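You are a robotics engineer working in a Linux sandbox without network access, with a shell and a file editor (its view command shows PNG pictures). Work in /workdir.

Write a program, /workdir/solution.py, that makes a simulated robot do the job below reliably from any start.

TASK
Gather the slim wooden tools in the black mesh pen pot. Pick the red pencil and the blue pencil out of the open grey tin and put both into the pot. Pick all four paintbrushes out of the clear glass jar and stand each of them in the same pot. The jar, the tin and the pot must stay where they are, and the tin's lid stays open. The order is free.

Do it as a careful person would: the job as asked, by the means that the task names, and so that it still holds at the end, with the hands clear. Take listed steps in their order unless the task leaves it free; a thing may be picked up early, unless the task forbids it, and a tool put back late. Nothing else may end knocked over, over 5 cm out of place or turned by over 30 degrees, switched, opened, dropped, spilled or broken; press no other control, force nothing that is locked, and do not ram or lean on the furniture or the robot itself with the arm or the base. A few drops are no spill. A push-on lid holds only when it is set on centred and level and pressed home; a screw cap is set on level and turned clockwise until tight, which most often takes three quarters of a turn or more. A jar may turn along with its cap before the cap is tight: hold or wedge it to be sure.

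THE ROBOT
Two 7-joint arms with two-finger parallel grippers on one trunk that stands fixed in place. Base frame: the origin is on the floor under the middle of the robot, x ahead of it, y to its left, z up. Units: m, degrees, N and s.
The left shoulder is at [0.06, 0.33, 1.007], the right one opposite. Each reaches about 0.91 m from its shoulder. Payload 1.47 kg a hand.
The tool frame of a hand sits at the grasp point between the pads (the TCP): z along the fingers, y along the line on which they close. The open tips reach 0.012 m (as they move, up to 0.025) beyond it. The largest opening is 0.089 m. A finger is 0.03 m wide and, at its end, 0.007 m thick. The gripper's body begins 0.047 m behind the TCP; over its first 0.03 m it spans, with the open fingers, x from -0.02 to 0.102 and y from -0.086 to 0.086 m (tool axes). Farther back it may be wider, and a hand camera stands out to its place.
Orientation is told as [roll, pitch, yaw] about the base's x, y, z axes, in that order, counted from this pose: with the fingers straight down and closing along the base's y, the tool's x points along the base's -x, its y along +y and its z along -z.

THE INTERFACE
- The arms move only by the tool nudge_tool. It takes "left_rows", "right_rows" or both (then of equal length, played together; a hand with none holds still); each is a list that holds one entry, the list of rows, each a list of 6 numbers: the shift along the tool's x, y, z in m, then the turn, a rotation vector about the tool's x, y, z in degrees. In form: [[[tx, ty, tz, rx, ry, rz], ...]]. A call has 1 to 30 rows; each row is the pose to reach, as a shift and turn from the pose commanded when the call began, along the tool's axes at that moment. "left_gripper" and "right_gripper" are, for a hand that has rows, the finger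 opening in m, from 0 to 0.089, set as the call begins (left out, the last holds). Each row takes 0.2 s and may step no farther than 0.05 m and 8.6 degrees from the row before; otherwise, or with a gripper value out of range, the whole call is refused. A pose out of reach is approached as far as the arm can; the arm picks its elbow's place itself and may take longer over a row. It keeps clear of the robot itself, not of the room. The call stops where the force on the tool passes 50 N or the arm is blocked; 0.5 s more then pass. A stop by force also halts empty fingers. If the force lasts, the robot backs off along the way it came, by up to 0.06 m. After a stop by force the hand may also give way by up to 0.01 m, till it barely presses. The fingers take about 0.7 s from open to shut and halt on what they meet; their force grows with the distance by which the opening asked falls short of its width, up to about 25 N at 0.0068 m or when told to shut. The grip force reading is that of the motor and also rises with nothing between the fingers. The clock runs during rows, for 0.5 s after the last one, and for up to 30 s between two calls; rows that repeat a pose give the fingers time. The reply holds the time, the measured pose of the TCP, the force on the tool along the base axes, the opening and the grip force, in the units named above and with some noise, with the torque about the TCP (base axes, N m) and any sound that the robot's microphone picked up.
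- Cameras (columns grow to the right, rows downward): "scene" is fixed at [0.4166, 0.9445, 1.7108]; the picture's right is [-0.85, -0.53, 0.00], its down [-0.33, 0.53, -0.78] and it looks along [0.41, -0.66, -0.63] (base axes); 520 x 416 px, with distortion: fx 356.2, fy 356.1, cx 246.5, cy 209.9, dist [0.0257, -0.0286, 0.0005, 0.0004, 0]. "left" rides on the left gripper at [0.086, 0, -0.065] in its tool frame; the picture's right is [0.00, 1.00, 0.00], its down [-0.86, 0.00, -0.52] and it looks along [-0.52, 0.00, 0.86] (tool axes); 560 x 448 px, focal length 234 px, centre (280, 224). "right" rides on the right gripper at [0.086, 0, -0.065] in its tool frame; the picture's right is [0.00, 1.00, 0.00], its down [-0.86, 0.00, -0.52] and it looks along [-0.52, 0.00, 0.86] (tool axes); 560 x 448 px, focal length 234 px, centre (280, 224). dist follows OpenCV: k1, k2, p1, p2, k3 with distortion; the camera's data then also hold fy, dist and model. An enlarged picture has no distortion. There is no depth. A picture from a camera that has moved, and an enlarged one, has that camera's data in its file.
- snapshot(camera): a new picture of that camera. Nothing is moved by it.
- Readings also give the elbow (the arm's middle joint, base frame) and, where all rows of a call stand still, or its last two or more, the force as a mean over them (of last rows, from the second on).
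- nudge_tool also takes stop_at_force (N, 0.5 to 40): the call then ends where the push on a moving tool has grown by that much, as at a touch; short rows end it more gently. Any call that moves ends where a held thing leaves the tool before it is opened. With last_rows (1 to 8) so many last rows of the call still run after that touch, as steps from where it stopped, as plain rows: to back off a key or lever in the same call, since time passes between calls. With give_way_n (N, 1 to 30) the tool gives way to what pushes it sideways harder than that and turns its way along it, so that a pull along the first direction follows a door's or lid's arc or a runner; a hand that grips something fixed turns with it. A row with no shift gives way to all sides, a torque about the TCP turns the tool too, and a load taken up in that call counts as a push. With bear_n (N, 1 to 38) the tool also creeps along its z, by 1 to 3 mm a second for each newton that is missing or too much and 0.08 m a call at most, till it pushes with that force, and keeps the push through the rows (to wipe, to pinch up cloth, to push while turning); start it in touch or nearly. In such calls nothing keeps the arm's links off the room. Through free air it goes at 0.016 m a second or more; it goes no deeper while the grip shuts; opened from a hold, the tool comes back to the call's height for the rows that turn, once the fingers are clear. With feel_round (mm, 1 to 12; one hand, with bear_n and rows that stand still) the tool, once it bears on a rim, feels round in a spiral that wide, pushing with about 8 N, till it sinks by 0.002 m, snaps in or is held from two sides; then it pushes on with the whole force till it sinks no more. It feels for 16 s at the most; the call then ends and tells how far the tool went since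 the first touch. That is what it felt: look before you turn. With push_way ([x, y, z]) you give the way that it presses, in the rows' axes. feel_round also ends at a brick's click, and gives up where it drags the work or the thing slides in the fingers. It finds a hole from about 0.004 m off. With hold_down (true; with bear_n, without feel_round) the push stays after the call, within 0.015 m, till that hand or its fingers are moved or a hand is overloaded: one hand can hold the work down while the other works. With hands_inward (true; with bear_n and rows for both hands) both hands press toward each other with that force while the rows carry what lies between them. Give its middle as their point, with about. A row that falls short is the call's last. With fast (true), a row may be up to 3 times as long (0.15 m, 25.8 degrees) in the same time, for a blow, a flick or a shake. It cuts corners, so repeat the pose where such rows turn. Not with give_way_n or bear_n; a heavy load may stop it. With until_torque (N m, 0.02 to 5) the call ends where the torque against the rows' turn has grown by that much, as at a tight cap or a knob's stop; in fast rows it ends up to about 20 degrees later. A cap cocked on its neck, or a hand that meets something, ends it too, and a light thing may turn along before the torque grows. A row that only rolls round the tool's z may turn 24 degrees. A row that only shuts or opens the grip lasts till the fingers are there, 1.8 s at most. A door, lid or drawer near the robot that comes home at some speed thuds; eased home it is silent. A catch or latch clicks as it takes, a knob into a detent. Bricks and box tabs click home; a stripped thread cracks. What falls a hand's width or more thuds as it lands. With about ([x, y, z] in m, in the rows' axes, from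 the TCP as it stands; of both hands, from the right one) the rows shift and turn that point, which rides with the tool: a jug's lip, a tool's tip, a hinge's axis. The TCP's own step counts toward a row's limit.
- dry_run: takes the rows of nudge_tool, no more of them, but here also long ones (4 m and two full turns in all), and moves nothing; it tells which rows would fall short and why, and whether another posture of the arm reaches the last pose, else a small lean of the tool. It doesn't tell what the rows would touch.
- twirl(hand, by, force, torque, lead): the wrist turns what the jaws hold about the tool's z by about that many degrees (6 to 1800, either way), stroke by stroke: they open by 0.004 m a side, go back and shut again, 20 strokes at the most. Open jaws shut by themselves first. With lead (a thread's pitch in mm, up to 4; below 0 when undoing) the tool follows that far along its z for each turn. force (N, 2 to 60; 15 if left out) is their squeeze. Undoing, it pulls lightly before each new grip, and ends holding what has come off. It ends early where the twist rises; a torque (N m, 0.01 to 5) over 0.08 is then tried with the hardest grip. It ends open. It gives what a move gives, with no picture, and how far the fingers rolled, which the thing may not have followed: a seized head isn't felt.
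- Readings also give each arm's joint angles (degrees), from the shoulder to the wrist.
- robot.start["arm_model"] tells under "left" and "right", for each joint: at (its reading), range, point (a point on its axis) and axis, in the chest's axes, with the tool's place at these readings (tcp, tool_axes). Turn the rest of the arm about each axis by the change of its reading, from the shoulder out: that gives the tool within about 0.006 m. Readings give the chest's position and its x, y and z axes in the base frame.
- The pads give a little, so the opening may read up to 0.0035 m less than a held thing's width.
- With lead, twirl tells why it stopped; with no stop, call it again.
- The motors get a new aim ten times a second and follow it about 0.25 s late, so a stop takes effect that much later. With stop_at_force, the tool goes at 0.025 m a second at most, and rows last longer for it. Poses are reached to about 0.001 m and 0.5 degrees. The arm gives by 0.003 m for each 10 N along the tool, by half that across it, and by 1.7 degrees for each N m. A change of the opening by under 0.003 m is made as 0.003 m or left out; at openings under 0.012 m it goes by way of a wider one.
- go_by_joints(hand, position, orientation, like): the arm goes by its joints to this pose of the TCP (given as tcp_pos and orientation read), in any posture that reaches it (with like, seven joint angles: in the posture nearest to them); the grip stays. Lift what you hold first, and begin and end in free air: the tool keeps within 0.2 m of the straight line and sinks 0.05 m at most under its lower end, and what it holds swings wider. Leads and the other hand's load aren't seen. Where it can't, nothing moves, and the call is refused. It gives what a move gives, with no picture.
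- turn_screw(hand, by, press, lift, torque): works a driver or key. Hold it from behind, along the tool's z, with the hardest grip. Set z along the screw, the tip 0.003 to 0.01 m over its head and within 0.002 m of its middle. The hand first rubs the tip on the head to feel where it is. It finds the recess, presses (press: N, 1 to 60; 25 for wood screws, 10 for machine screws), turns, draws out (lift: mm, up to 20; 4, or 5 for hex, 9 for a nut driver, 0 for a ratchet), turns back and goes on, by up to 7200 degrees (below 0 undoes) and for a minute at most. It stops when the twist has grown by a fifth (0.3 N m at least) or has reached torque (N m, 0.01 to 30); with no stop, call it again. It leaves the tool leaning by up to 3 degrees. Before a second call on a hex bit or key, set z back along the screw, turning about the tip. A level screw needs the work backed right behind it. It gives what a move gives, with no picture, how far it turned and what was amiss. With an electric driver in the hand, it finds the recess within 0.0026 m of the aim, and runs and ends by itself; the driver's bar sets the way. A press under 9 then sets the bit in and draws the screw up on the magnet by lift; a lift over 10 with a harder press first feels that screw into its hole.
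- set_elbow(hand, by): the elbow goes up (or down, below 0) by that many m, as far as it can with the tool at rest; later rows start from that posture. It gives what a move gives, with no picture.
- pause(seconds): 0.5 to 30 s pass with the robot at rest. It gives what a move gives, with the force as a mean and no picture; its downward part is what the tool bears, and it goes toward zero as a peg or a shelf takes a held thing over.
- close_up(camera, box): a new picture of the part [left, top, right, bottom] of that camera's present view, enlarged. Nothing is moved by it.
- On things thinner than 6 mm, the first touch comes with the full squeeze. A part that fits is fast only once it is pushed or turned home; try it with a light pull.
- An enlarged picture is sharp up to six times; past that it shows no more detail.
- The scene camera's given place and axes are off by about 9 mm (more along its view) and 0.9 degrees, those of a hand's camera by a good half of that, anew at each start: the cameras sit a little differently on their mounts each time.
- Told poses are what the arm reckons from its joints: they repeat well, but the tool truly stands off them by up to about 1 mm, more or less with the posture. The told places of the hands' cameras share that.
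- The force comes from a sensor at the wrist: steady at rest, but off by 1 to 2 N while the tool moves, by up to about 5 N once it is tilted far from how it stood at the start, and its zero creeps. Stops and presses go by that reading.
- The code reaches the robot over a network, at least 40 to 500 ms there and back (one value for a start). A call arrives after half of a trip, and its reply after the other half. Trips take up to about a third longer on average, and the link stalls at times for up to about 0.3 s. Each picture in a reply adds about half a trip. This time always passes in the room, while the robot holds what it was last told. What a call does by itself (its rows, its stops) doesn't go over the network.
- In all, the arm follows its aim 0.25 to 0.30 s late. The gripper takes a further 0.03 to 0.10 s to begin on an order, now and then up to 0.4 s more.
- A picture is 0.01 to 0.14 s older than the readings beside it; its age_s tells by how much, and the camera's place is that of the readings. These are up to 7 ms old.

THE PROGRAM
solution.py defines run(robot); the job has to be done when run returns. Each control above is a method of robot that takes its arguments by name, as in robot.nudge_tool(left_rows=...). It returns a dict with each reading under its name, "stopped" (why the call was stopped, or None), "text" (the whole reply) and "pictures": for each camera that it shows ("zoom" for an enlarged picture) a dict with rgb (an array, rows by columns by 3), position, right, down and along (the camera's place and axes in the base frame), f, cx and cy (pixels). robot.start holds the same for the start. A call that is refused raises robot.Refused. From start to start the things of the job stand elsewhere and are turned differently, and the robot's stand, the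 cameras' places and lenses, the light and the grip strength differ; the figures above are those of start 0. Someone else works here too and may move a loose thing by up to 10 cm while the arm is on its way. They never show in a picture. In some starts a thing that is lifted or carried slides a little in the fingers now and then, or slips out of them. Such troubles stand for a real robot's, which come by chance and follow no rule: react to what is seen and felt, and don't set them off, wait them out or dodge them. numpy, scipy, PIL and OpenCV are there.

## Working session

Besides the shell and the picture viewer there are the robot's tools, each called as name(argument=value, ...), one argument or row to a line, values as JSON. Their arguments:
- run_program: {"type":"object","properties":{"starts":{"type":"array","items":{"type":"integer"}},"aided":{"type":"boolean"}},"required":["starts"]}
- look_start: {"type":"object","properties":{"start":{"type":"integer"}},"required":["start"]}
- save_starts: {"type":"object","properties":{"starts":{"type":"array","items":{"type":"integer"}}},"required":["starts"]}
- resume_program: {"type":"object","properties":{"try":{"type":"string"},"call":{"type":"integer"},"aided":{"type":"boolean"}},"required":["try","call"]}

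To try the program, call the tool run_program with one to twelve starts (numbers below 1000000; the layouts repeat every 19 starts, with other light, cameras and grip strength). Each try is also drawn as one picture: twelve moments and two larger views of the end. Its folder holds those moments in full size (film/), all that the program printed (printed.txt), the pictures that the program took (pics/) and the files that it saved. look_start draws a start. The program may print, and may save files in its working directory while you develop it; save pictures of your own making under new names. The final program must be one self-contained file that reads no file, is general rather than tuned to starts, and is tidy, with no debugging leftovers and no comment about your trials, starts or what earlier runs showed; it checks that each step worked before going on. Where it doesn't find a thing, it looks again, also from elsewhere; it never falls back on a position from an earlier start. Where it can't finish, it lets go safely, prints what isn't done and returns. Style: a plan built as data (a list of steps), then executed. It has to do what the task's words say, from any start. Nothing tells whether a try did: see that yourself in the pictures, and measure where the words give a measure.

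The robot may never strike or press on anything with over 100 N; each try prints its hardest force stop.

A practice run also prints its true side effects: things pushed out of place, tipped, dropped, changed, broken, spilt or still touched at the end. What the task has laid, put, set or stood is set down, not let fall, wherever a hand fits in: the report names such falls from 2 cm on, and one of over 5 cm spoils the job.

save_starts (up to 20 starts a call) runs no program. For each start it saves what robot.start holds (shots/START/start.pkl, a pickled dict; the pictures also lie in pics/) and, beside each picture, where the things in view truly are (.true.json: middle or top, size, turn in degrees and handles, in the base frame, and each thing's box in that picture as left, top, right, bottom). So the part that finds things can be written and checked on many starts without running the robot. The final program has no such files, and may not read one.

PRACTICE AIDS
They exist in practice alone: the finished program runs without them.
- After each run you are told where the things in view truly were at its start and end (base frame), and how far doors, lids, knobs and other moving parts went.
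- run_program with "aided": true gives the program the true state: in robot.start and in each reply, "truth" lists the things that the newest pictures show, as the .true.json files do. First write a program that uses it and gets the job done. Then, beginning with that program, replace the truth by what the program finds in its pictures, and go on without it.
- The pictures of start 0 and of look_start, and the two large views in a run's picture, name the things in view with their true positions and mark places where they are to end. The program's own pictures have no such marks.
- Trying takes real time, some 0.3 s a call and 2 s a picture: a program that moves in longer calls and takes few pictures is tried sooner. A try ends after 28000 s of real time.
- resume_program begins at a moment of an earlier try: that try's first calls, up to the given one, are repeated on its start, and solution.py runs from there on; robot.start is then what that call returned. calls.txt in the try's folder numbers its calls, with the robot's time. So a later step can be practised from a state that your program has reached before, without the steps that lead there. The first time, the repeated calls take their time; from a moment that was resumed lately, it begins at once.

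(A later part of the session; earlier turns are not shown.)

```bash
cd /workdir; cat src/60_choose.py
```

```text
# ---------------------------------------------------------------- choosing how to take a tool and how to stand it in the pot

FINGER_THICKNESS = 0.007
PAD_WIDTH, PAD_SHORT = 0.032, 0.001       # the pads end this far short of the tips
WIDE, SHUT, LOOSE = 0.015, 0.008, 0.022   # finger openings: round a tool, on it, and to let it go
EMPTY = 0.002                             # shut fingers that read less than this hold nothing
APPROACH, RETREAT, HOVER = 0.13, 0.09, 0.05


@dataclass(frozen=True, eq=False)
class Reach:
    """A pose for a hand, with the stick as it then is in the room and in the tool frame."""
    hand: Hand
    pose: np.ndarray
    posture: np.ndarray
    stick: Stick
    held: Stick
    cost: float

    def back(self, distance):
        """The pose this far back along the fingers."""
        return shifted(self.pose, -distance * self.pose[:3, 2])

    def corrected(self, held, shift):
        """The same for a stick that lies otherwise in the hand and a place that has shifted."""
        T = shifted(self.pose, shift) @ hold_frame(self.held) @ np.linalg.inv(hold_frame(held))
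        return replace(self, pose=T, stick=held.moved(T), held=held)

    def over_rim(self, height):
        """The pose drawn out along the stick until its foot is this high over the pot's rim."""
        return shifted(self.pose, self.stick.axis / self.stick.axis[2] * (POT_HEIGHT - POT_FLOOR + height))


def hold_frame(held):
    return frame(held.foot, [0, 1, 0], held.axis)


def all_round(stick, held, step):
    """The tool poses, all round the stick's axis, in which it lies in the hand as `held` does."""
    rolls = np.array([pose(0 * UP, turn(UP, roll)) for roll in range(0, 360, step)])
    return frame(stick.foot, across(stick.axis)[0], stick.axis) @ rolls @ np.linalg.inv(hold_frame(held))


def swept(shape, way, distances):
    """The balls of a shape at each of these distances along a way."""
    return np.vstack([shape + np.r_[distance * way, 0] for distance in distances])


def crowding(world, shapes, give):
    """What it costs to take up this room. Vessels are kept clear of; loose tools may yield by `give`."""
    vessels = replace(world, sticks=()).room(shapes, table=False)
    tools = World(sticks=world.sticks).room(shapes, table=False)
    cost = 300 * lack(vessels, 0.008) + 300 * lack(tools, 0.004) + 500 * lack(tools, 0.0)
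    return np.where((vessels > 0.002) & (tools > -give), cost, np.inf)


def pinching(world, poses):
    """What it costs that other things come near the space between the open pads, where they would be gripped too."""
    between = balls(lattice([-0.01, 0.01], [0.0], fingertip(SHUT) - np.array([0.007, 0.02, 0.035])), WIDE / 2)
    costs = np.where(replace(world, sticks=()).room(placed(poses, between), table=False) > 0, 0.0, np.inf)
    if not world.sticks:
        return costs
    others = placed(np.linalg.inv(poses), np.vstack([stick.balls() for stick in world.sticks]))[..., :3]
    gap = box_distance(others - UP * (fingertip(SHUT) - 0.035), [PAD_WIDTH / 2, WIDE / 2, 0.035]).min(1)
    return costs + np.where(gap > 0.0015, 1500 * lack(gap, 0.007), np.inf)


def easiest(hand, world, poses, costs, count):
    """Of the cheapest poses, those that the arm reaches: (cost, index, posture), the best first."""
    facing = poses[:, :3, 2] @ unit((poses[0, :3, 3] - hand.kinematics.shoulder) * [1, 1, 0] - 0.4 * UP)
    chosen = np.argsort(costs - 2 * facing)[:count]
    postures, strain = hand.kinematics.postures(poses[chosen])
    arm = world.room(arm_balls(hand.kinematics, postures)[:, 7:])
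    total = costs[chosen] + strain + np.where(arm > 0.01, 50 * lack(arm, 0.04), np.inf)
    return [(total[i], chosen[i], postures[i]) for i in np.argsort(total) if np.isfinite(total[i])]


def holds(stick, bites):
    """Ways for a stick to lie between the pads, with the tips this far past its axis: (held stick, cost)."""
    grips = stick.kind.grips
    for grip, slant, bite, way in itertools.product(grips, (-12, 0, 12, 24, 36), bites, (1, -1)):
        sin, cos = np.sin(np.radians(slant)), np.cos(np.radians(slant))
        axis = np.array([way * cos, 0, -sin])
        depth = fingertip(SHUT) - (bite - PAD_WIDTH / 2 * abs(sin)) / cos
        contact = (bite - PAD_SHORT) / max(abs(sin) * cos, 0.01)
        cost = 400 * lack(contact, 0.022) + 250 * lack(bite, 0.012) + 25 * abs(grip - grips[0]) + (way < 0)
        yield replace(stick, foot=depth * UP - grip * axis, axis=axis), cost


def lowest_point(poses):
    """The height of the lowest part of an open hand at each pose."""
    outer = WIDE / 2 + FINGER_THICKNESS
    tips = balls(lattice([-PAD_WIDTH / 2, PAD_WIDTH / 2], [-outer, outer], [fingertip(WIDE)]), 0.0)
    return (placed(poses, np.vstack([tips, hand_balls(WIDE)])) @ [0, 0, 1, -1]).min(1)


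def lies_flat(world, stick):
    return stick.at(stick.kind.grips[0])[2] - world.floor(stick.middle) < 0.009


def way_out(world, stick):
    """The shift that takes a stick clear of everything around it."""
    way = stick.axis * np.sign(stick.axis[2]) if world.in_jar(stick) or world.in_pot(stick) else UP
    distances = np.arange(0.05, 0.27, 0.01)
    clear = world.without(stick).room(placed([pose(d * way, np.eye(3)) for d in distances], stick.balls())) > MARGIN
    return way * distances[np.flatnonzero(np.r_[True, ~clear[:-1]])[-1]]


def grasps(hands, world, stick):
    """Ways to take a stick, the best first."""
    around, options = world.without(stick).near(stick.at(stick.kind.grips[0]), 0.22), []
    open_hand = swept(hand_balls(WIDE), -UP, (0, 0.035))
    floor, flat = world.floor(stick.middle), lies_flat(world, stick)
    for held, cost in holds(stick, [stick.kind.radius] if flat else [0.005, 0.007, 0.010, 0.014]):
        poses = all_round(stick, held, 2 if flat else 6)
        height = lowest_point(poses) - floor
        fits = (poses[:, 2, 2] < 0.1) & (height > 0.002)
        if flat:
            fits = (poses[:, 2, 2] < 0) & (np.abs(poses[:, 2, 1]) < 0.16)
            poses[:, 2, 3] -= height
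        if fits.any():
            poses = poses[fits]
            costs = (cost + flat * 25 * np.abs(poses[:, 2, 1]) + pinching(around, poses)
                     + crowding(around, placed(poses, open_hand), 0.004))
            options += [(T, held, c) for T, c in zip(poses, costs) if np.isfinite(c)]
    if not options:
        return []
    poses, helds, costs = zip(*options)
    found = [Reach(hand, poses[i], posture, stick, helds[i], cost + 3 * lack(hand.side * stick.foot[1], 0.1))
             for hand in hands
             for cost, i, posture in easiest(hand, world, np.array(poses), np.array(costs), 250)]
    return sorted(found, key=lambda reach: reach.cost)


def into_the_open(world, stick):
    """The sideways shift that takes a lying stick to where the hand has more room for it."""
    def gain(way):
        shifts = np.outer(np.arange(0.0, 0.065, 0.002), way)
        spots = balls(stick.middle + shifts, 0.0)[:, None]
        vessels, tools = replace(world, sticks=()), World(sticks=world.without(stick).sticks)
        room = np.minimum(np.minimum(vessels.room(spots, table=False), 3 * tools.room(spots, table=False)), 0.06)
        return shifts[np.cumprod(np.diff(room) > 0.0005).sum()]
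    side = unit(np.cross(stick.axis, UP))
    return max(gain(side), gain(-side), key=length)


def rake_poses(stick, floor, way):
    """Poses with shut fingertips on the floor about a stick: (pose, how far they reach over its axis, cost)."""
    corners = lattice([-PAD_WIDTH / 2, PAD_WIDTH / 2], [-FINGER_THICKNESS, FINGER_THICKNESS], [fingertip(0.0)]).reshape(4, 3)
    for lean, aside, flip in itertools.product(np.arange(0.2, 0.9, 0.08), (0.0, -0.2, 0.2, -0.4, 0.4), (1, -1)):
        T = frame(0 * UP, flip * way, -UP - lean * way + aside * stick.axis)
        tips = carry(T, corners)
        lowest = tips[tips[:, 2] < tips[:, 2].min() + 0.001].mean(0)
        for overlap in np.r_[np.arange(0.002, 0.008, 0.001), np.arange(0.009, 0.024, 0.002)]:
            spot = np.r_[stick.middle[:2], floor] - way * (overlap - 2 * FINGER_THICKNESS / np.hypot(1, lean))
            yield shifted(T, spot - lowest), overlap, 1000 * lack(overlap, 0.023) + 8 * lean + 4 * abs(aside)


def best_raking(hands, world, stick):
    """How to draw a lying stick into the open: (reach, stroke, whether the fingertips press on it), or None.

    They are set down behind it. Where there is no room for that, they are set on it and roll it a little way."""
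    around, shift = world.without(stick).near(stick.middle, 0.25), into_the_open(world, stick)
    if not lies_flat(world, stick) or length(shift) < 0.008:
        return None
    way, shape = unit(shift), hand_balls(0.0)
    shape[shape[:, 2] > fingertip(0.0) - 0.012, 3] -= 0.003   # the very tips may touch a wall
    poses, overlaps, costs = (np.array(column) for column in zip(*rake_poses(stick, world.floor(stick.middle), way)))
    on_top = overlaps < 2 * FINGER_THICKNESS + 0.002
    strokes = np.outer(np.where(on_top, np.minimum(2 * overlaps + 0.003, 0.014), length(shift)), way)
    free = np.cumprod([around.room(placed(poses, shape) + part * balls(strokes, 0.0)[:, None], table=False) > 0.002
                       for part in (0.25, 0.5, 0.75, 1.0)], 0).mean(0)
    costs += crowding(around, placed(poses, swept(shape, -UP, (0, 0.03))), 0.004) + np.where(free, -6 * free, np.inf)
    found = [(Reach(hand, poses[i], posture, stick, None, cost), free[i] * strokes[i], on_top[i])
             for hand in hands for cost, i, posture in easiest(hand, world, poses, costs, 150)]
    found.sort(key=lambda raking: raking[0].cost)
    return next((raking for raking in found if raking[0].hand.can_go(raking[0], raking[0].back(APPROACH))), None)


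def slots(world, stick):
    """The best places for a stick in the pot, leaning so that it has little left to settle: (stick, cost)."""
    feet = world.pot + UP * (POT_FLOOR + 0.003) + np.vstack([ring(0 * UP, 0.026, 16), ring(0 * UP, 0.013, 8)])
    mouths = world.pot + UP * POT_HEIGHT + ring(0 * UP, 0.025, 24)
    places = [replace(stick, foot=foot, axis=unit(mouth - foot)) for foot in feet for mouth in mouths
              if length((mouth - foot)[:2]) > 0.022]
    shapes = np.array([np.vstack([s.balls(), balls(s.at(np.arange(0.16, 0.36, 0.006)), 0.004)]) for s in places])
    axes = np.array([s.axis for s in places])
    away = unit(axes[:, :2]) @ unit(world.pot[:2])
    costs = 25 * (axes[:, 2] - axes[:, 2].min()) + 1.5 * (1 - away) + crowding(replace(world, pot=None), shapes, 0.008)
    return [(places[i], costs[i]) for i in np.argsort(costs)[:70] if np.isfinite(costs[i])]


def placings(hand, world, held, places):
    """Ways for a hand to stand the stick that it holds in one of these places, the best first."""
    shape = np.vstack([swept(hand_balls(LOOSE), -UP, (0, 0.035)), swept(hand_balls(SHUT), held.axis, (0.025, 0.05))])
    around = world.near(world.pot + UP * 0.15, 0.22)
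    sight = level(watch_azimuth(hand.other, world))
    options = []
    for place, cost in places:
        poses = all_round(place, held, 15)
        poses = poses[(poses[:, 2, 2] < 0.0) & (np.abs(poses[:, :3, 1] @ sight) > 0.45)]
        if len(poses):
            costs = cost + crowding(around, placed(poses, shape), 0.002) + 3 * lack(np.abs(poses[:, :3, 1] @ sight), 0.75)
            options += [(T, place, c) for T, c in zip(poses, costs) if np.isfinite(c)]
    if not options:
        return
    poses, sticks, costs = zip(*options)
    for cost, i, posture in easiest(hand, world, np.array(poses), np.array(costs), 200)[:40]:
        reach = Reach(hand, poses[i], posture, sticks[i], held, cost)
        if hand.can_go(reach, reach.over_rim(HOVER)) and hand.can_go(reach, reach.back(RETREAT)):
            yield reach


def layings(hand, world):
    """Poses in which a hand lays the stick that it holds on the free table between jar and tin, the best first."""
    way = unit(world.tin[:3, 3] - world.jar)
    spots = [spot + aside * np.cross(way, UP) for spot in line(world.jar, world.tin[:3, 3], 0.04) for aside in (-0.05, 0, 0.05)]
    sticks = [replace(hand.held, foot=spot + 0.006 * UP - axis * hand.held.kind.length / 2, axis=axis)
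              for spot in spots for axis in (way, -way)]
    poses = np.vstack([all_round(stick, hand.held, 15) for stick in sticks])
    poses = poses[poses[:, 2, 2] < -0.5]
    poses[:, 2, 3] += lack(lowest_point(poses), world.table + 0.002)
    costs = 200 * lack(world.room(placed(poses, hand.shape()), table=False), 0.04) + 10 * np.abs(poses[:, 2, 1])
    return [poses[i] for _, i, _ in easiest(hand, world, poses, costs, 100)]


def watch_azimuth(hand, world):
    """Which way a hand looks at the pot from its own side of the robot, past the tin's lid."""
    for aside in (65, 55, 45, 35):
        azimuth = azimuth_of(world.pot) - aside * hand.side
        sight = line(world.pot + UP * POT_HEIGHT, world.pot + UP * 0.36 - 0.34 * level(azimuth), 0.005)
        if tin_distance(sight, world.tin).min() > 0.025:
            break
    return azimuth


def best_grasp(hands, world, sticks, tried):
    """The best way to take one of these sticks that also lets the hand stand it in the pot, or None.

    Poses like those that were tried in vain cost more."""
    def repeats(grasp):
        return sum(length(step_between(T, grasp.pose) / np.repeat([0.01, 20], 3)) < 1 for T in tried)

    candidates = [replace(g, cost=g.cost + 2 * repeats(g)) for stick in sticks for g in grasps(hands, world, stick)]
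    candidates.sort(key=lambda g: g.cost)
    places, ends, best = slots(world, sticks[0]), {}, (np.inf, None)
    for grasp in candidates:
        if len(ends) >= 10 and best[1]:
            break
        key = (grasp.hand, *grasp.held.axis.round(2))
        if key not in ends:
            ends[key] = next((p.cost for p in placings(grasp.hand, world.without(grasp.stick), grasp.held, places)), np.inf)
        if (grasp.cost + ends[key] < best[0] and grasp.hand.can_go(grasp, grasp.back(APPROACH))
                and grasp.hand.can_go(grasp, shifted(grasp.pose, way_out(world, grasp.stick)))):
            best = grasp.cost + ends[key], grasp
    return best[1]
```

```bash
cd /workdir; cat src/70_job.py
```

```text
# ---------------------------------------------------------------- the job

HIGHEST_TABLE = 0.82
SURVEY = [(0.52, 0.20, 0, 0, 150), (0.60, 0.16, 0, 0, 90), (0.62, 0.24, 0, 25, 0),   # x, y, heading, tilt, spin
          (0.58, 0.20, 0, 0, -90), (0.50, 0.27, -80, 40, 0)]
RIM_CLEAR_ENOUGH, TIN_CLEAR_ENOUGH = 0.2, 0.5
ELSEWHERE = np.array([[0.03, 0.0, 0], [0.03, -0.24, 0], [0.22, -0.10, 0], [0.03, -0.52, 0], [0.22, -0.38, 0], [0.08, 0.22, 0]])
AWKWARD = 10   # the cost of a grasp from which on more room is made for it first
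TRIES = 12


def outline(base, radius, height):
    return np.vstack([ring(base, radius / 2, 8), ring(base + UP * height, radius, 8)])


def sorts(*kinds):
    return [(kind, colour) for kind in kinds for colour in kind.colours]


class Job:
    """The robot's two hands and what it knows of the table."""

    def __init__(self, robot):
        self.hands = left, right = Hand(robot, "left"), Hand(robot, "right")
        left.other, right.other = right, left
        self.world = World(table=HIGHEST_TABLE)
        self.surveyed = False
        self.lost = None      # a tool as it last was in a hand, until it is seen again
        self.setbacks = 0     # in the present step
        self.tried = []       # the grasp poses of the present step
        self.failed_placings = 0   # with the present grip
        self.way_back = None  # where a held tool that is in a vessel is clear of it

    # ---- looking

    def nearer_hand(self, point):
        return min(self.hands, key=lambda hand: length(hand.kinematics.shoulder - point))

    def park(self, hand):
        goal = pointing([0.42, 0.45 * hand.side, 1.17], -60 * hand.side, 15)
        if length(goal[:3, 3] - hand.pose[:3, 3]) > 0.01:
            hand.travel(self.world, goal)

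    def bring(self, hand, goal, *onward):
        """Takes a hand to the goal, and the other one away if it is in the way there or of the poses after it."""
        poses = [goal, *onward]
        crowded = hand.room_from_other(poses, hand.kinematics.postures(poses)[0]).min() < MARGIN
        if crowded or not hand.try_travel(self.world, goal):
            self.park(hand.other)
            hand.travel(self.world, goal)

    def post(self, hand):
        """Has a hand watch the pot from the side, out of the other hand's way."""
        target = self.world.pot + UP * 0.15
        azimuth, sight = watch_azimuth(hand, self.world), target - hand.camera[:3, 3]
        if hand.held or hand.faces(target) and 0.36 < length(sight) < 0.5 and angle_between(sight * [1, 1, 0], level(azimuth)) < 18:
            return
        if not hand.other.held:
            self.park(hand.other)
        if not hand.go_and_see(self.world, target, azimuth, 32, 0.40):
            raise Trouble(f"the {hand.name} hand finds no place to watch the pot from")

    def look(self, hand, target, points, elevation, sides):
        """Enlarged pictures of the points from several sides, and from other sides after each setback."""
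        self.post(hand.other)
        bearing, pictures = azimuth_of(target - hand.kinematics.shoulder) + (0, 20, -20)[self.setbacks % 3], []
        for side in sides:
            if hand.go_and_see(self.world, target, bearing - side * hand.side, elevation, 0.32):
                pictures.append(hand.picture(points))
        if len(pictures) < 2:
            raise Trouble(f"the {hand.name} hand finds no places to look from")
        return pictures + ([hand.other.picture(points)] if hand.other.faces(target) else [])

    def unexplained(self, pictures):
        """The pictures less what the tin hides and what the known tools account for."""
        log("looked", pictures)
        for stick in self.world.sticks:
            pictures = [p.apart_from(stick) for p in pictures]
        return [behind_tin(p, self.world.tin) for p in pictures]

    def not_there(self, name):
        self.surveyed = False
        return Trouble(f"the {name} is not where it was")

    def look_into(self, hand, name, score, radius):
        """Finds the pot or the jar anew: its base, and the pictures of it."""
        base = getattr(self.world, name)
        for _ in range(2):
            pictures = self.look(hand, base + UP * 0.14, outline(base, radius, TALLEST - 0.02), 45, (60, 15, -30))
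            found, clarity = find_vessel(pictures, score, self.world.table, around(base, 0.11), 0.003)
            log("vessel", score, found, clarity)
            if clarity < RIM_CLEAR_ENOUGH:
                raise self.not_there(name)
            base, moved = found, length(found - base)
            if moved < 0.035:
                break
        return base, pictures

    def look_at_pot(self, hand):
        base, pictures = self.look_into(hand, "pot", pot_score, 0.10)
        self.world = replace(self.world.without(*self.world.potted), pot=base)
        found = find_sticks(self.unexplained(pictures), column(base, 0.11, 0.03, 0.22), sorts(PENCIL, BRUSH))
        log("sticks", "pot", found)
        self.world = self.world.plus(*filter(self.world.in_pot, found))

    def look_at_jar(self):
        base, pictures = self.look_into(self.nearer_hand(self.world.jar), "jar", jar_score, 0.08)
        self.world = replace(self.world.without(*filter(self.world.in_jar, self.world.sticks)), jar=base)
        found = find_sticks(self.unexplained(pictures), column(base, 0.065, 0.02, 0.24), sorts(BRUSH))
        log("sticks", "jar", found)
        self.world = self.world.plus(*filter(self.world.in_jar, found))

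    def look_at_tin(self):
        world, centre = self.world, self.world.tin[:3, 3]
        pictures = self.look(self.nearer_hand(centre), centre, outline(centre, 0.15, 0.06), 66, (65, -65))
        tin, clarity = refine_tin(pictures, world.tin, 0.009)
        log("vessel", refine_tin, tin[:3, 3], clarity)
        if clarity < TIN_CLEAR_ENOUGH:
            raise self.not_there("tin")
        self.world = replace(world.without(*[s for s in world.sticks if world.over_tin(s.middle)]), tin=tin)
        floor = plan_grid(world.floor(centre) + PENCIL.radius, 0.001, around(centre, 0.11)).reshape(-1, 3)
        found = find_sticks(self.unexplained(pictures), floor, sorts(PENCIL), UP)
        log("sticks", "tin", found)
        self.world = self.world.plus(*[s for s in found if self.world.over_tin(s.middle)])

    def look_around(self, points, wanted):
        """Looks for loose tools that lie or lean anywhere among these points."""
        base = np.r_[points.mean(0)[:2], self.world.table]
        pictures = self.look(self.nearer_hand(base), base, points, 62, (60, 0, -60))
        space = column(base, length((points - base)[:, :2]).max(), 0.004, 0.14, 0.0025)
        found = find_sticks(self.unexplained(pictures), space, wanted)
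        log("sticks", "around", found)
        return list(filter(self.world.astray, found))

    def search(self, kind, colours, place):
        """Looks for a stray tool around a place: from afar for any painted shaft, then from close by for the tool."""
        shafts = [(PENCIL, colour) for colour in dict.fromkeys(colours)]
        for shaft in self.look_around(ring(np.r_[place[:2], self.world.table], 0.24, 8), shafts):
            for stick in self.look_around(shaft.at(np.array([-0.07, 0.24])), [(kind, shaft.colour)]):
                self.world, self.lost = self.world.plus(stick), stick
                return

    def survey(self):
        """Finds the table and the three vessels, and what is in the jar and the pot."""
        pictures, elsewhere = [], 0.03 * (self.setbacks % 3)
        for hand in self.hands:
            self.park(hand.other)
            for x, y, heading, tilt, spin in SURVEY:
                spot = [x - elsewhere, (y + elsewhere) * hand.side, 1.16 + elsewhere]
                hand.travel(self.world, pointing(spot, heading * hand.side, tilt, spin * hand.side))
                pictures.append(hand.picture())
        table = calibrate(self.hands, pictures)
        for hand in self.hands:
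            hand.cast = colour_cast([p for p in pictures if p.hand is hand], table)
        pot, pot_clarity = find_vessel(pictures, pot_score, table, BENCH, 0.005)
        jar, jar_clarity = find_bunch(pictures, table)
        tin, tin_clarity = find_tin(pictures, table)
        log("survey", table, pot, pot_clarity, jar, jar_clarity, tin, tin_clarity)
        if pot_clarity < 0.1 or jar_clarity < 0.03 or tin_clarity < 0.25:
            raise Trouble("the pot, the jar and the tin are not all seen")
        self.world, self.surveyed = World(table, pot, jar, tin), True
        self.look_at_jar()
        self.look_at_pot(self.nearer_hand(pot))

    # ---- taking a tool

    def aim_at(self, grasp):
        """Makes sure by the hand's own picture that the stick has not been moved; returns the grasp, corrected."""
        world, hand, stick, sideways = self.world, grasp.hand, grasp.stick, grasp.pose[:3, 1]
        pictures = [behind_tin(hand.picture(stick.at(line(0, stick.kind.length, 0.05))), world.tin)]
        seen = align_stick(pictures, stick, 0.002, np.cross(sideways, stick.axis))
        grip = (grasp.pose[:3, 3] - stick.foot) @ stick.axis
        off = (seen.at(grip) - stick.at(grip)) @ sideways
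        log("aim", seen, off, 0)
        if seen.score > 0.3 and abs(off) < 0.005:
            return replace(grasp, pose=shifted(grasp.pose, off * sideways))
        if world.in_jar(stick):   # seen from its end a brush shows poorly, but the jar's rim then shows well
            base, clarity = find_vessel(pictures, jar_score, world.table, around(world.jar, 0.03), 0.002)
            log("vessel", jar_score, base, clarity)
            if clarity > RIM_CLEAR_ENOUGH and length(base - world.jar) < 0.006:
                return grasp
        raise Trouble(f"the {stick.name} has been moved")

    def rake(self, stick):
        """Draws a lying stick away from what hems it in, if there is a way; tells whether there was."""
        raking = best_raking(self.hands, self.world, stick)
        if raking is None:
            return False
        reach, stroke, on_top = raking
        log("raking", reach)
        hand = reach.hand
        self.park(hand.other)
        hand.travel(self.world, reach.back(APPROACH))
        hand.set_opening(0.0)
        hand.go_straight(reach.back(0.012), 0.01, stop_at_force=6)
        hand.touch(reach.back(-0.005))
        log("stroke", mm(hand.pose[2, 3] - reach.pose[2, 3]), mm(stroke), on_top, V)
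        if on_top:
            hand.play(straight([hand.aim, shifted(hand.aim, stroke)], 0.001), bear_n=V, push_way=(-UP @ hand.aim[:3, :3]).tolist())
        else:
            lifted = shifted(hand.aim, 0.001 * UP)
            hand.play([lifted] + straight([lifted, shifted(lifted, stroke)], 0.004), stop_at_force=4)
        hand.aim = hand.pose
        hand.go_straight(shifted(hand.aim, -APPROACH * hand.aim[:3, 2]), 0.015, stop_at_force=10)
        return True

    def take(self, sticks):
        """Grips the handiest of these sticks and draws it clear; returns the hand."""
        grasp = best_grasp(self.hands, self.world, sticks, self.tried)
        if (grasp is None or grasp.cost > AWKWARD) and any(self.rake(stick) for stick in sticks) or grasp is None:
            raise Trouble(f"there is no room to take the {sticks[0].name}")
        log("grasp", grasp)
        hand, stick, lift = grasp.hand, grasp.stick, way_out(self.world, grasp.stick)
        self.tried.append(grasp.pose)
        self.post(hand.other)
        self.bring(hand, grasp.back(APPROACH), grasp.pose, shifted(grasp.pose, lift))
        self.aim_at(grasp)
        hand.go_straight(grasp.back(0.05), opening=WIDE)
        grasp = self.aim_at(grasp)
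        if lies_flat(self.world, stick):
            hand.go_straight(grasp.back(0.005), 0.01, stop_at_force=6)
            hand.touch(grasp.back(-0.005))
            hand.play([shifted(hand.aim, -0.0005 * UP)] * 2)
        else:
            hand.go_straight(grasp.pose, 0.01, stop_at_force=6)
        hand.set_opening(0.0)
        if not 1.1 * stick.kind.radius < hand.opening < 2.6 * stick.kind.radius:
            raise Trouble(f"the fingers did not close on the {stick.name} alone")
        hand.held, self.world, self.failed_placings = grasp.held, self.world.without(stick), 0
        self.way_back = shifted(hand.aim, lift)
        hand.go_straight(self.way_back, 0.015)
        self.way_back = None
        return hand

    # ---- standing it in the pot

    def check_load(self, hand, slide):
        """Measures where the pot stands and how the held stick lies in the fingers."""
        world, load = self.world, hand.held.moved(hand.pose)
        points = np.vstack([outline(world.pot, 0.07, POT_HEIGHT), ring(load.top, 0.03, 4), ring(load.foot, 0.05, 4)])
        pictures = [behind_tin(eye.picture(points), world.tin) for eye in (hand.other, hand)]
        base, clarity = find_vessel(pictures, pot_score, world.table, around(world.pot, 0.11), 0.003)
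        held = fit_in_hand(pictures[:1], hand, slide)
        log("load", hand, held, base, clarity)
        if clarity < RIM_CLEAR_ENOUGH / 2 or held.score < CLEAR_ENOUGH:
            raise Trouble("the pot and the held tool are not both seen")
        self.world, hand.held = world.with_pot_at(base), held

    def place(self, hand):
        """Lowers the held stick into the pot until it stands there, and lets go."""
        places = slots(self.world, hand.held)[6 * self.failed_placings:]
        planned = next(placings(hand, self.world, hand.held, places), None)
        if planned is None:
            raise Trouble(f"there is no way to stand the {hand.held.name} in the pot")
        log("placing", planned)
        pot = self.world.pot
        self.bring(hand, planned.over_rim(HOVER), planned.pose, planned.back(RETREAT))
        self.post(hand.other)
        self.way_back = hand.aim
        for slide, lower_to in ((0.05, lambda reach: reach.over_rim(0.012)), (0.015, lambda reach: reach.pose)):
            self.check_load(hand, slide)
            if length(self.world.pot - pot) > 0.012 or length(hand.held.foot - planned.held.foot) > 0.025:
                raise Trouble("the pot or the held tool has moved")
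            goal = lower_to(planned.corrected(hand.held, self.world.pot - pot))
            hand.play(straight([hand.aim, goal], 0.01) + [goal], stop_at_force=4)
            if hand.opening < EMPTY:
                raise Trouble(f"the {hand.held.name} slipped out")
        self.check_load(hand, 0.0)
        stick = hand.held.moved(hand.pose)
        if not self.world.in_pot(stick) or stick.foot[2] > self.world.table + POT_FLOOR + 0.018:
            raise Trouble(f"the {stick.name} did not go down into the pot")
        self.let_go(hand)
        self.look_at_pot(hand)

    def let_go(self, hand):
        """Opens the fingers and draws them straight back."""
        if hand.held:
            self.lost, hand.held = hand.held.moved(hand.pose), None
        self.way_back = None
        hand.set_opening(LOOSE)
        if hand.pose[2, 3] < self.world.table + TALLEST:
            hand.play(straight([hand.aim, shifted(hand.aim, -RETREAT * hand.aim[:3, 2])], 0.015), stop_at_force=10)

    def lay_down(self, hand):
        """Lays the held stick on the table, from where it can be taken anew."""
        self.park(hand.other)
        for goal in layings(hand, self.world)[:5]:
            above = shifted(goal, 0.05 * UP)
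            if hand.try_travel(self.world, above):
                hand.play(straight([above, goal], 0.005), stop_at_force=4)
                self.let_go(hand)
                return
        raise Trouble(f"there is no place to lay the {hand.held.name} down")

    # ---- the steps

    def fetch(self, kind, count):
        """Takes the next tool of the kind, unless that many are in the pot; returns the hand."""
        source = self.world.tin[:3, 3] if kind is PENCIL else self.world.jar
        self.world = self.world.without(*filter(self.world.astray, self.world.outside(kind)))
        self.look_at_tin() if kind is PENCIL else self.look_at_jar()
        if self.gathered(kind, count):
            return None
        if self.lost and self.world.missing(kind):
            self.search(kind, [self.lost.colour], self.lost.middle)
        if not self.world.outside(kind):
            self.search(kind, kind.colours, source + ELSEWHERE[self.setbacks % len(ELSEWHERE)] * [1, np.sign(source[1]), 1])
        outside = self.world.outside(kind)
        if not outside:
            raise Trouble("it is not seen")
        hand, self.lost = self.take(list(filter(self.world.astray, outside)) or outside), None
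        return hand

    def gathered(self, kind, count):
        potted = sum(s.kind is kind for s in self.world.potted)
        return potted >= count and len(self.world.outside(kind)) <= kind.count - count

    def gather(self, kind, count):
        """Sees to it that this many tools of the kind stand in the pot."""
        hand = next((hand for hand in self.hands if hand.held), None)
        if hand and (self.failed_placings >= 3 or not self.surveyed):
            self.lay_down(hand)
            hand = None
        if not self.surveyed:
            self.survey()
        elif self.setbacks:
            self.look_at_pot(hand.other if hand else self.nearer_hand(self.world.pot))
        hand = hand or self.fetch(kind, count)
        if hand:
            self.place(hand)
        if not self.gathered(kind, count):
            raise Trouble("it is not seen standing in the pot")
        self.lost = None

    def recover(self):
        """After a setback, brings the hands out into free air; a tool that is still held stays held."""
        self.setbacks += 1
        for hand in self.hands:
            if hand.held and hand.opening > EMPTY:
                self.failed_placings += 1
                if self.way_back is not None:
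                    hand.play(straight([hand.aim, self.way_back], 0.015), stop_at_force=10)
                    self.way_back = None
            elif hand.held or hand.opening < LOOSE - 0.003:
                self.let_go(hand)

    def withdraw(self):
        """Leaves both hands empty and clear of the things."""
        for hand in self.hands:
            if hand.held:
                self.lay_down(hand)
        for hand in self.hands[::(-1) ** self.setbacks]:
            self.park(hand)


PLAN = [
    ("find the pot, the jar and the tin", Job.survey, ()),
    *[(f"put pencil {n} of 2 into the pot", Job.gather, (PENCIL, n)) for n in (1, 2)],
    *[(f"stand paintbrush {n} of 4 in the pot", Job.gather, (BRUSH, n)) for n in (1, 2, 3, 4)],
    ("take the hands away", Job.withdraw, ()),
]


def run(robot):
    job = Job(robot)
    for title, action, arguments in PLAN:
        log("step", title, job)
        job.setbacks, job.tried = 0, []
        while job.setbacks < TRIES:
            try:
                action(job, *arguments)
                break
            except (Trouble, robot.Refused) as trouble:
                log("TROUBLE", trouble)
                reason = str(trouble)
                job.recover()
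        else:
            print(f"Not done: {title}: {reason}")
```

```bash
cd /workdir; cat src/50_find.py src/55_sticks.py
```

```text
# ---------------------------------------------------------------- finding the pot, the jar and the tin

def climb(score, start, steps, halvings=4):
    """The parameters near the start that score best; score takes many sets at once."""
    best, steps = np.array(start, float), np.array(steps, float)
    moves = np.array(list(itertools.product((0, -1, 1), repeat=len(best))))
    for _ in range(6 * halvings):
        values = score(best + moves * steps)
        i = values.argmax()
        best = best + moves[i] * steps
        if i == 0:
            steps, halvings = steps / 2, halvings - 1
            if halvings == 0:
                break
    return best, values[i]


def average(pictures, points, measure, least=1.0):
    """Mean of a measure over sets of points in all the pictures that show them.

    A set that is shown less than `least` times over counts as nothing for the rest."""
    shown = np.array([p.shows(points) for p in pictures])
    total = (np.array([measure(p) for p in pictures]) * shown).sum((0, -1))
    return total / np.maximum(shown.sum((0, -1)), least * points.shape[-2])


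def rim_score(pictures, bases, radius, height, margin):
    """How well a dark ring shows at the top of a vessel standing on each base."""
    inner, rim, outer = (bases[:, None] + ring(UP * height, r, 32) for r in radius + np.array([-margin, 0, margin]))

    def ridge(p):
        dark = p.maps["dark"]
        return p.sample(dark, rim) - (p.sample(dark, inner) + p.sample(dark, outer)) / 2
    return average(pictures, rim, ridge)


def pot_score(pictures, bases):
    bottom = bases[:, None] + np.vstack([ring(UP * POT_FLOOR, r, 8) for r in (0.015, 0.032)])
    plain = average(pictures, bottom, lambda p: p.sample(p.maps["grey"], bottom))
    return rim_score(pictures, bases, POT_RADIUS - 0.0005, POT_HEIGHT - 0.005, 0.007) * (0.4 + 0.6 * plain)


def jar_score(pictures, bases):
    return rim_score(pictures, bases, JAR_RADIUS - 0.0015, JAR_HEIGHT - 0.001, 0.005)


def around(centre, reach):
    return (centre[0] - reach, centre[0] + reach), (centre[1] - reach, centre[1] + reach)


def find_vessel(pictures, score, table, area, cell):
    """The base of the round vessel that scores best in the area, and its score."""
    bases = plan_grid(table, cell, area).reshape(-1, 3)
    values = np.concatenate([score(pictures, part) for part in np.array_split(bases, len(bases) // 4000 + 1)])
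    lift = np.array([[1.0, 0, 0], [0, 1.0, 0]])
    base, value = climb(lambda xy: score(pictures, xy @ lift + UP * table), bases[values.argmax(), :2], [cell / 2] * 2, 3)
    return np.r_[base, table], value


def find_bunch(pictures, table):
    """Roughly where coloured handles stand at the height of the jar's upper half, and how clearly."""
    layers = []
    for height in np.arange(0.07, 0.16, 0.01):
        points = plan_grid(table + height, 0.004)[:, :, None]
        layers.append(sum(average(pictures, points, lambda p: p.sample(p.maps[colour], points), 3) ** 2
                          for colour in ("red", "blue")))
    votes = ndimage.gaussian_filter(np.mean(layers, 0), 3)
    return plan_grid(table, 0.004)[np.unravel_index(votes.argmax(), votes.shape)], votes.max()


def tin_poses(values, table):
    poses = np.tile(np.eye(4), (len(values), 1, 1))
    poses[:, :3, :3] = Rotation.from_euler("z", values[:, 2:], degrees=True).as_matrix()
    poses[:, :2, 3], poses[:, 2, 3] = values[:, :2], table
    return poses


def rectangle(depth, width):
    return lattice([-depth / 2, depth / 2], [-width / 2, width / 2], [0.0]).reshape(4, 3)[[0, 1, 3, 2, 0]]


def tin_edges():
    """Points on the rim and on the lid's outline, and the edges' directions there."""
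    rim = rectangle(TIN_DEPTH, TIN_WIDTH)
    lid = carry(lid_pose(np.eye(4)), rectangle(LID_DEPTH, LID_WIDTH)[:, ::-1])
    pairs = [pair for outline in (rim + UP * TIN_HEIGHT, lid) for pair in zip(outline, outline[1:])]
    return (np.vstack([np.linspace(a, b, 12)[1:-1] for a, b in pairs]),
            np.vstack([np.tile(unit(b - a), (10, 1)) for a, b in pairs]))


def sideways(picture, points, directions):
    """Pixels of points on lines, and the picture's step for one metre across those lines."""
    pixels, depth = picture.project(points)
    run = picture.project(points + 0.005 * directions)[0] - pixels
    return pixels, unit(run[..., ::-1] * [1, -1] + 1e-9) * (picture.f / depth)[..., None]


def tin_edge_score(pictures, poses, blur):
    points, directions = tin_edges()
    points, directions = placed(poses, balls(points, 0))[..., :3], directions @ poses[:, :3, :3].transpose(0, 2, 1)

    def contrast(p):
        pixels, step = sideways(p, points, directions)
        left, middle, right = (pick(p.logs, pixels + k * blur * step) for k in (-1, 0, 1))
        return np.tanh(length(left - middle)) + np.tanh(length(right - middle)) + np.tanh(length(left - right))
    return average(pictures, points, contrast) / 3


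def tin_bulk_score(pictures, poses):
    """Grey on the tin's rim and lid, and no grey around its open sides."""
    edges = tin_edges()[0]
    rim, lid = edges[:40:3], edges[40::3]
    body = np.vstack([part + 0.15 * (part.mean(0) - part) for part in (rim, lid)])
    beside = np.vstack([edges[:20:2], edges[30:40:2]]) * [1.4, 1.3, 1]
    body, beside = (placed(poses, balls(points, 0))[..., :3] for points in (body, beside))
    return (average(pictures, body, lambda p: p.sample(p.maps["grey"], body))
            - 0.5 * average(pictures, beside, lambda p: p.sample(p.maps["grey"], beside)))


def refine_tin(pictures, tin, reach):
    """The tin's pose near the given one that fits its edges best, and its score."""
    table, values = tin[2, 3], np.r_[tin[:2, 3], azimuth_of(tin[:3, 0])]
    near = values + lattice(*[np.linspace(-r, r, 7) for r in (reach, reach, 400 * reach)]).reshape(-1, 3)
    values = near[tin_edge_score(pictures, tin_poses(near, table), reach / 3).argmax()]
    for blur in (0.003, 0.0015):
        values, score = climb(lambda v: tin_edge_score(pictures, tin_poses(v, table), blur), values, [blur, blur, 1], 3)
    return tin_poses(values[None], table)[0], score


def find_tin(pictures, table):
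    """The tin's pose anywhere on the bench, and its score."""
    spots = plan_grid(table + TIN_HEIGHT, 0.02).reshape(-1, 1, 3)
    patches = spots + ring(0 * UP, 0.04, 8)
    spots = spots[average(pictures, patches, lambda p: p.sample(p.maps["grey"], patches), 2) > 0.75, 0, :2]
    if not len(spots):
        return None, 0.0
    values = np.array([[*spot, yaw] for spot in spots for yaw in range(-180, 180, 15)])
    bulk = np.concatenate([tin_bulk_score(pictures, tin_poses(part, table))
                           for part in np.array_split(values, len(values) // 3000 + 1)])
    found = []
    for start in values[np.argsort(-bulk)[:3]]:
        rough, _ = climb(lambda v: tin_bulk_score(pictures, tin_poses(v, table)), start, [0.01, 0.01, 8], 2)
        tin, score = refine_tin(pictures, tin_poses(rough[None], table)[0], 0.015)
        found.append((tin, score * tin_bulk_score(pictures, tin[None])[0]))
    return max(found, key=lambda pair: pair[1])


def behind_tin(picture, tin):
    """The same picture, knowing what the tin's walls and lid hide."""
    walls = [(tin @ frame(middle + UP * TIN_HEIGHT / 2, UP, middle), [half, TIN_HEIGHT / 2])
             for middle, half in itertools.chain(*[[(np.array([k * TIN_DEPTH / 2, 0, 0]), TIN_WIDTH / 2),
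                                                    (np.array([0, k * TIN_WIDTH / 2, 0]), TIN_DEPTH / 2)] for k in (-1, 1)])]
    lid = lid_pose(tin) @ frame([LID_THICKNESS, 0, 0], UP, [1, 0, 0]), [LID_WIDTH / 2, LID_DEPTH / 2]
    rest, rays = copy.copy(picture), picture.coarse_rays()
    rest.free_depth = picture.free_depth
    for plate, half in walls + [lid]:
        T = np.linalg.inv(plate) @ picture.camera
        sight = rays @ T[:3, :3].T
        depth = -T[2, 3] / (sight[..., 2] + 1e-12)
        hit = (depth > 0) & (np.abs(T[:2, 3] + depth[..., None] * sight[..., :2]) < half).all(-1)
        rest.free_depth = np.where(hit, np.minimum(rest.free_depth, depth + 0.003), rest.free_depth)
    return rest
# ---------------------------------------------------------------- finding pencils and brushes

CLEAR_ENOUGH = 0.4


def stripe_score(pictures, material, stations, radii, feet, axes):
    """How well a stripe of a material shows at these stations on each line, from 0 to 1."""
    radius = radii[:, None]
    points = feet[:, None] + stations[:, None] * axes[:, None]
    total, weight = 0.0, 0.0
    for p in pictures:
        pixels, step = sideways(p, points, axes[:, None])
        edge = radius + 0.001 + 1.5 * p.range / p.f
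        left, right, *inside = (pick(p.maps[material], pixels + step * offset)
                                for offset in (-edge, edge, -0.6 * radius, 0.0, 0.6 * radius))
        ridge = np.mean(inside, 0) - 0.4 * np.minimum(left, right) - 0.3 * (left + right)   # it may have one neighbour
        side_on = length(np.cross(unit(points - p.camera[:3, 3]), axes[:, None]))
        share = p.shows(points) * side_on * radii / radii.sum()
        total, weight = total + (ridge * share).sum(1), weight + share.sum(1)
    return total / np.maximum(weight, 0.3 * min(len(pictures), 3))


def paint_score(pictures, kind, colour, feet, axes):
    stations = np.linspace(kind.paint[0] + 0.004, kind.paint[1] - 0.004, 24)
    return stripe_score(pictures, colour, stations, np.interp(stations, *kind.profile), feet, axes)


def head_score(pictures, feet, axes):
    material, begin, end = BRUSH.mark
    return stripe_score(pictures, material, np.linspace(begin + 0.002, end - 0.002, 6), np.linspace(0.0035, 0.002, 6), feet, axes)


def stick_score(pictures, kind, colour, feet, axes):
    """The shafts of pencils and brushes are much alike, and run together in a bunch; the heads stand apart."""
    paint = paint_score(pictures, kind, colour, feet, axes)
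    return paint + 0.4 * head_score(pictures, feet, axes) if kind is BRUSH else paint


def slide_into_place(pictures, stick, reach, either_way):
    """The stick moved along its own line to where its ends are seen, and how well they fit."""
    kind, cell = stick.kind, 0.001
    marks = np.arange(-reach - 0.02, kind.length + reach + 0.02, cell)
    points = stick.at(marks)[:, None]

    def profile(material):
        def ridge(p):
            pixels, step = sideways(p, points, stick.axis)
            left, middle, right = (pick(p.maps[material], pixels + step * k * 0.007) for k in (-1, 0, 1))
            return middle - np.minimum(left, right) - 0.3
        return average(pictures, points, ridge, 0.5 * len(pictures))

    own = np.arange(-0.02, kind.length + 0.02, cell)
    painted = (own > kind.paint[0]) & (own < kind.paint[1])
    material, begin, end = kind.mark
    templates = [(profile(stick.colour), np.where(painted, np.interp(own, *kind.profile) / kind.radius, -1.0)),
                 (profile(material), 2.0 * ((own > begin) & (own < end)))]
    fits = [sum(np.correlate(seen, template[::way], "valid") for seen, template in templates)
            for way in ((1, -1) if either_way else (1,))]
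    way, shift = np.unravel_index(np.argmax(fits), np.shape(fits))
    return replace(stick, foot=stick.at(shift * cell - reach + way * kind.length), axis=stick.axis * (1 - 2 * way))


def align_stick(pictures, stick, step, within=None):
    """The stick moved sideways onto the shaft that the pictures show, square to `within` if that is given."""
    ways = np.array(across(stick.axis) if within is None else [unit(np.cross(within, stick.axis))])
    neck = stick.at(stick.kind.paint[1])

    def lines(values):
        feet = stick.foot + values[:, :len(ways)] @ ways
        return feet, unit(neck + values[:, len(ways):] @ ways - feet)
    best, score = climb(lambda v: stick_score(pictures, stick.kind, stick.colour, *lines(v)),
                        np.zeros(2 * len(ways)), np.full(2 * len(ways), step), 3)
    (foot,), (axis,) = lines(best[None])
    return replace(stick, foot=foot, axis=axis, score=score)


def fit_stick(pictures, stick, within=None, reach=0.02, either_way=False):
    """The stick near this one that the pictures show best."""
    for step in (0.002, 0.001):
        stick = align_stick(pictures, slide_into_place(pictures, stick, reach, either_way), step, within)
    return stick


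def fit_in_hand(pictures, hand, slide):
    """How the stick now lies between the pads, in the tool frame; it may have swung there, and slid this far."""
    held, pads = hand.held, UP * (fingertip(hand.opening) - 0.008)
    grip = (pads - held.foot) @ held.axis
    swings, depths = lattice(np.arange(-60, 60.1, 1.0), np.arange(-0.016, 0.0161, 0.002), [0]).reshape(-1, 3).T[:2]
    axes = Rotation.from_rotvec(np.outer(swings, [0, 1, 0]), degrees=True).apply(held.axis)
    feet = held.at(grip) + np.outer(depths, UP) - grip * axes
    feet, axes = carry(hand.pose, feet), axes @ hand.pose[:3, :3].T
    best = (paint_score(pictures, held.kind, held.colour, feet, axes) - 0.002 * np.abs(swings)).argmax()
    stick = fit_stick(pictures, replace(held, foot=feet[best], axis=axes[best]), hand.pose[:3, 1], slide)
    return stick.moved(np.linalg.inv(hand.pose))


def likely_lines(points, weights, count):
    """Lines through many of the points, as (a point, direction); the best first."""
    chance = np.random.default_rng(0)
    for _ in range(count):
        if len(points) < 12:
            return
        some = chance.permutation(len(points))[:1500]
        a, b = points[chance.choice(some, (2, 600))]
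        apart = length(b - a) > 0.03
        if not apart.any():
            return
        a, ways = a[apart], unit((b - a)[apart])
        offsets = points[some] - a[:, None]
        along = np.einsum("lpi,li->lp", offsets, ways)
        near = ((offsets ** 2).sum(-1) - along ** 2 < 0.004 ** 2) & (np.abs(along) < 0.15)
        best = (near @ weights[some]).argmax()
        members = points[some][near[best]]
        centre = members.mean(0)
        way = np.linalg.svd(members - centre, full_matrices=False)[2][0]
        yield centre, way
        rest = (length(np.cross(points - centre, way)) > 0.007) | (length(points - centre) > 0.15)
        points, weights = points[rest], weights[rest]


def cloud(pictures, space, material):
    """The points of a space at which the pictures agree best that there is this material, and their votes."""
    seen = np.array([p.sample(p.maps[material], space) for p in pictures])
    some = seen.sum(0) > 0.6 * min(2, len(pictures))
    space, seen = space[some], seen[:, some]
    shown = np.array([p.shows(space) for p in pictures])
    votes = (seen * shown).sum(0) / np.maximum(shown.sum(0), min(2, len(pictures)))
    likely = votes > max(0.45, np.sort(votes)[-4000:].min(initial=1))
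    return space[likely], votes[likely]


def brush_guesses(pictures, colour, handles, heads):
    """Brushes on the best of many lines from a cloud of handle points to a cloud of bristle points."""
    if not len(handles[0]) or not len(heads[0]):
        return []
    chance = np.random.default_rng(0)
    low, high = (points[chance.choice(len(points), 30000, p=votes ** 6 / (votes ** 6).sum())]
                 for points, votes in (handles, heads))
    apart = np.flatnonzero(np.abs(length(high - low) - 0.13) < 0.06)[:1500]
    if not len(apart):
        return []
    axes = unit(high[apart] - low[apart])
    feet = high[apart] - np.mean(BRUSH.mark[1:]) * axes
    best = np.argsort(-stick_score(pictures, BRUSH, colour, feet, axes))[:2]
    return [Stick(BRUSH, colour, feet[i], axes[i]) for i in best]


def convincing(pictures, stick):
    feet, axes = stick.foot[None], stick.axis[None]
    paint, head = paint_score(pictures, stick.kind, stick.colour, feet, axes)[0], head_score(pictures, feet, axes)[0]
    log("fit", stick, paint, head)
    return paint > CLEAR_ENOUGH and (stick.kind is PENCIL or head > 0.25)


def likely_sticks(pictures, space, kind, colour, within):
    """Sticks of this kind and colour that the pictures show in a space; several may be the same one."""
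    points, votes = shafts = cloud(pictures, space, colour)
    if kind is BRUSH:
        guesses = brush_guesses(pictures, colour, shafts, cloud(pictures, space, "bristle"))
        fits = [fit_stick(pictures, guess, within) for guess in guesses]
    else:
        fits = [fit_stick(pictures, Stick(kind, colour, centre - way * kind.length / 2, way), within, 0.09, True)
                for centre, way in likely_lines(points, votes ** 3, 2)]
    return [stick for stick in fits if convincing(pictures, stick)]


def find_sticks(pictures, space, wanted, within=None):
    """Up to one stick for each wanted (kind, colour) in a space; each claims its pixels, the brushes first."""
    found = []
    for kind in (BRUSH, PENCIL):
        colours = [colour for sort, colour in wanted if sort is kind]
        while fits := [stick for colour in dict.fromkeys(colours)
                       for stick in likely_sticks(pictures, space, kind, colour, within)]:
            best = max(fits, key=lambda stick: stick.score)
            found.append(best)
            colours.remove(best.colour)
            pictures = [p.apart_from(best) for p in pictures]
    return found


def column(base, radius, low, high, cell=0.002):
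    """Points that fill an upright cylinder."""
    span = np.arange(-radius, radius, cell)
    points = lattice(span, span, np.arange(low, high, 2 * cell)).reshape(-1, 3)
    return base + points[length(points[:, :2]) < radius]
```

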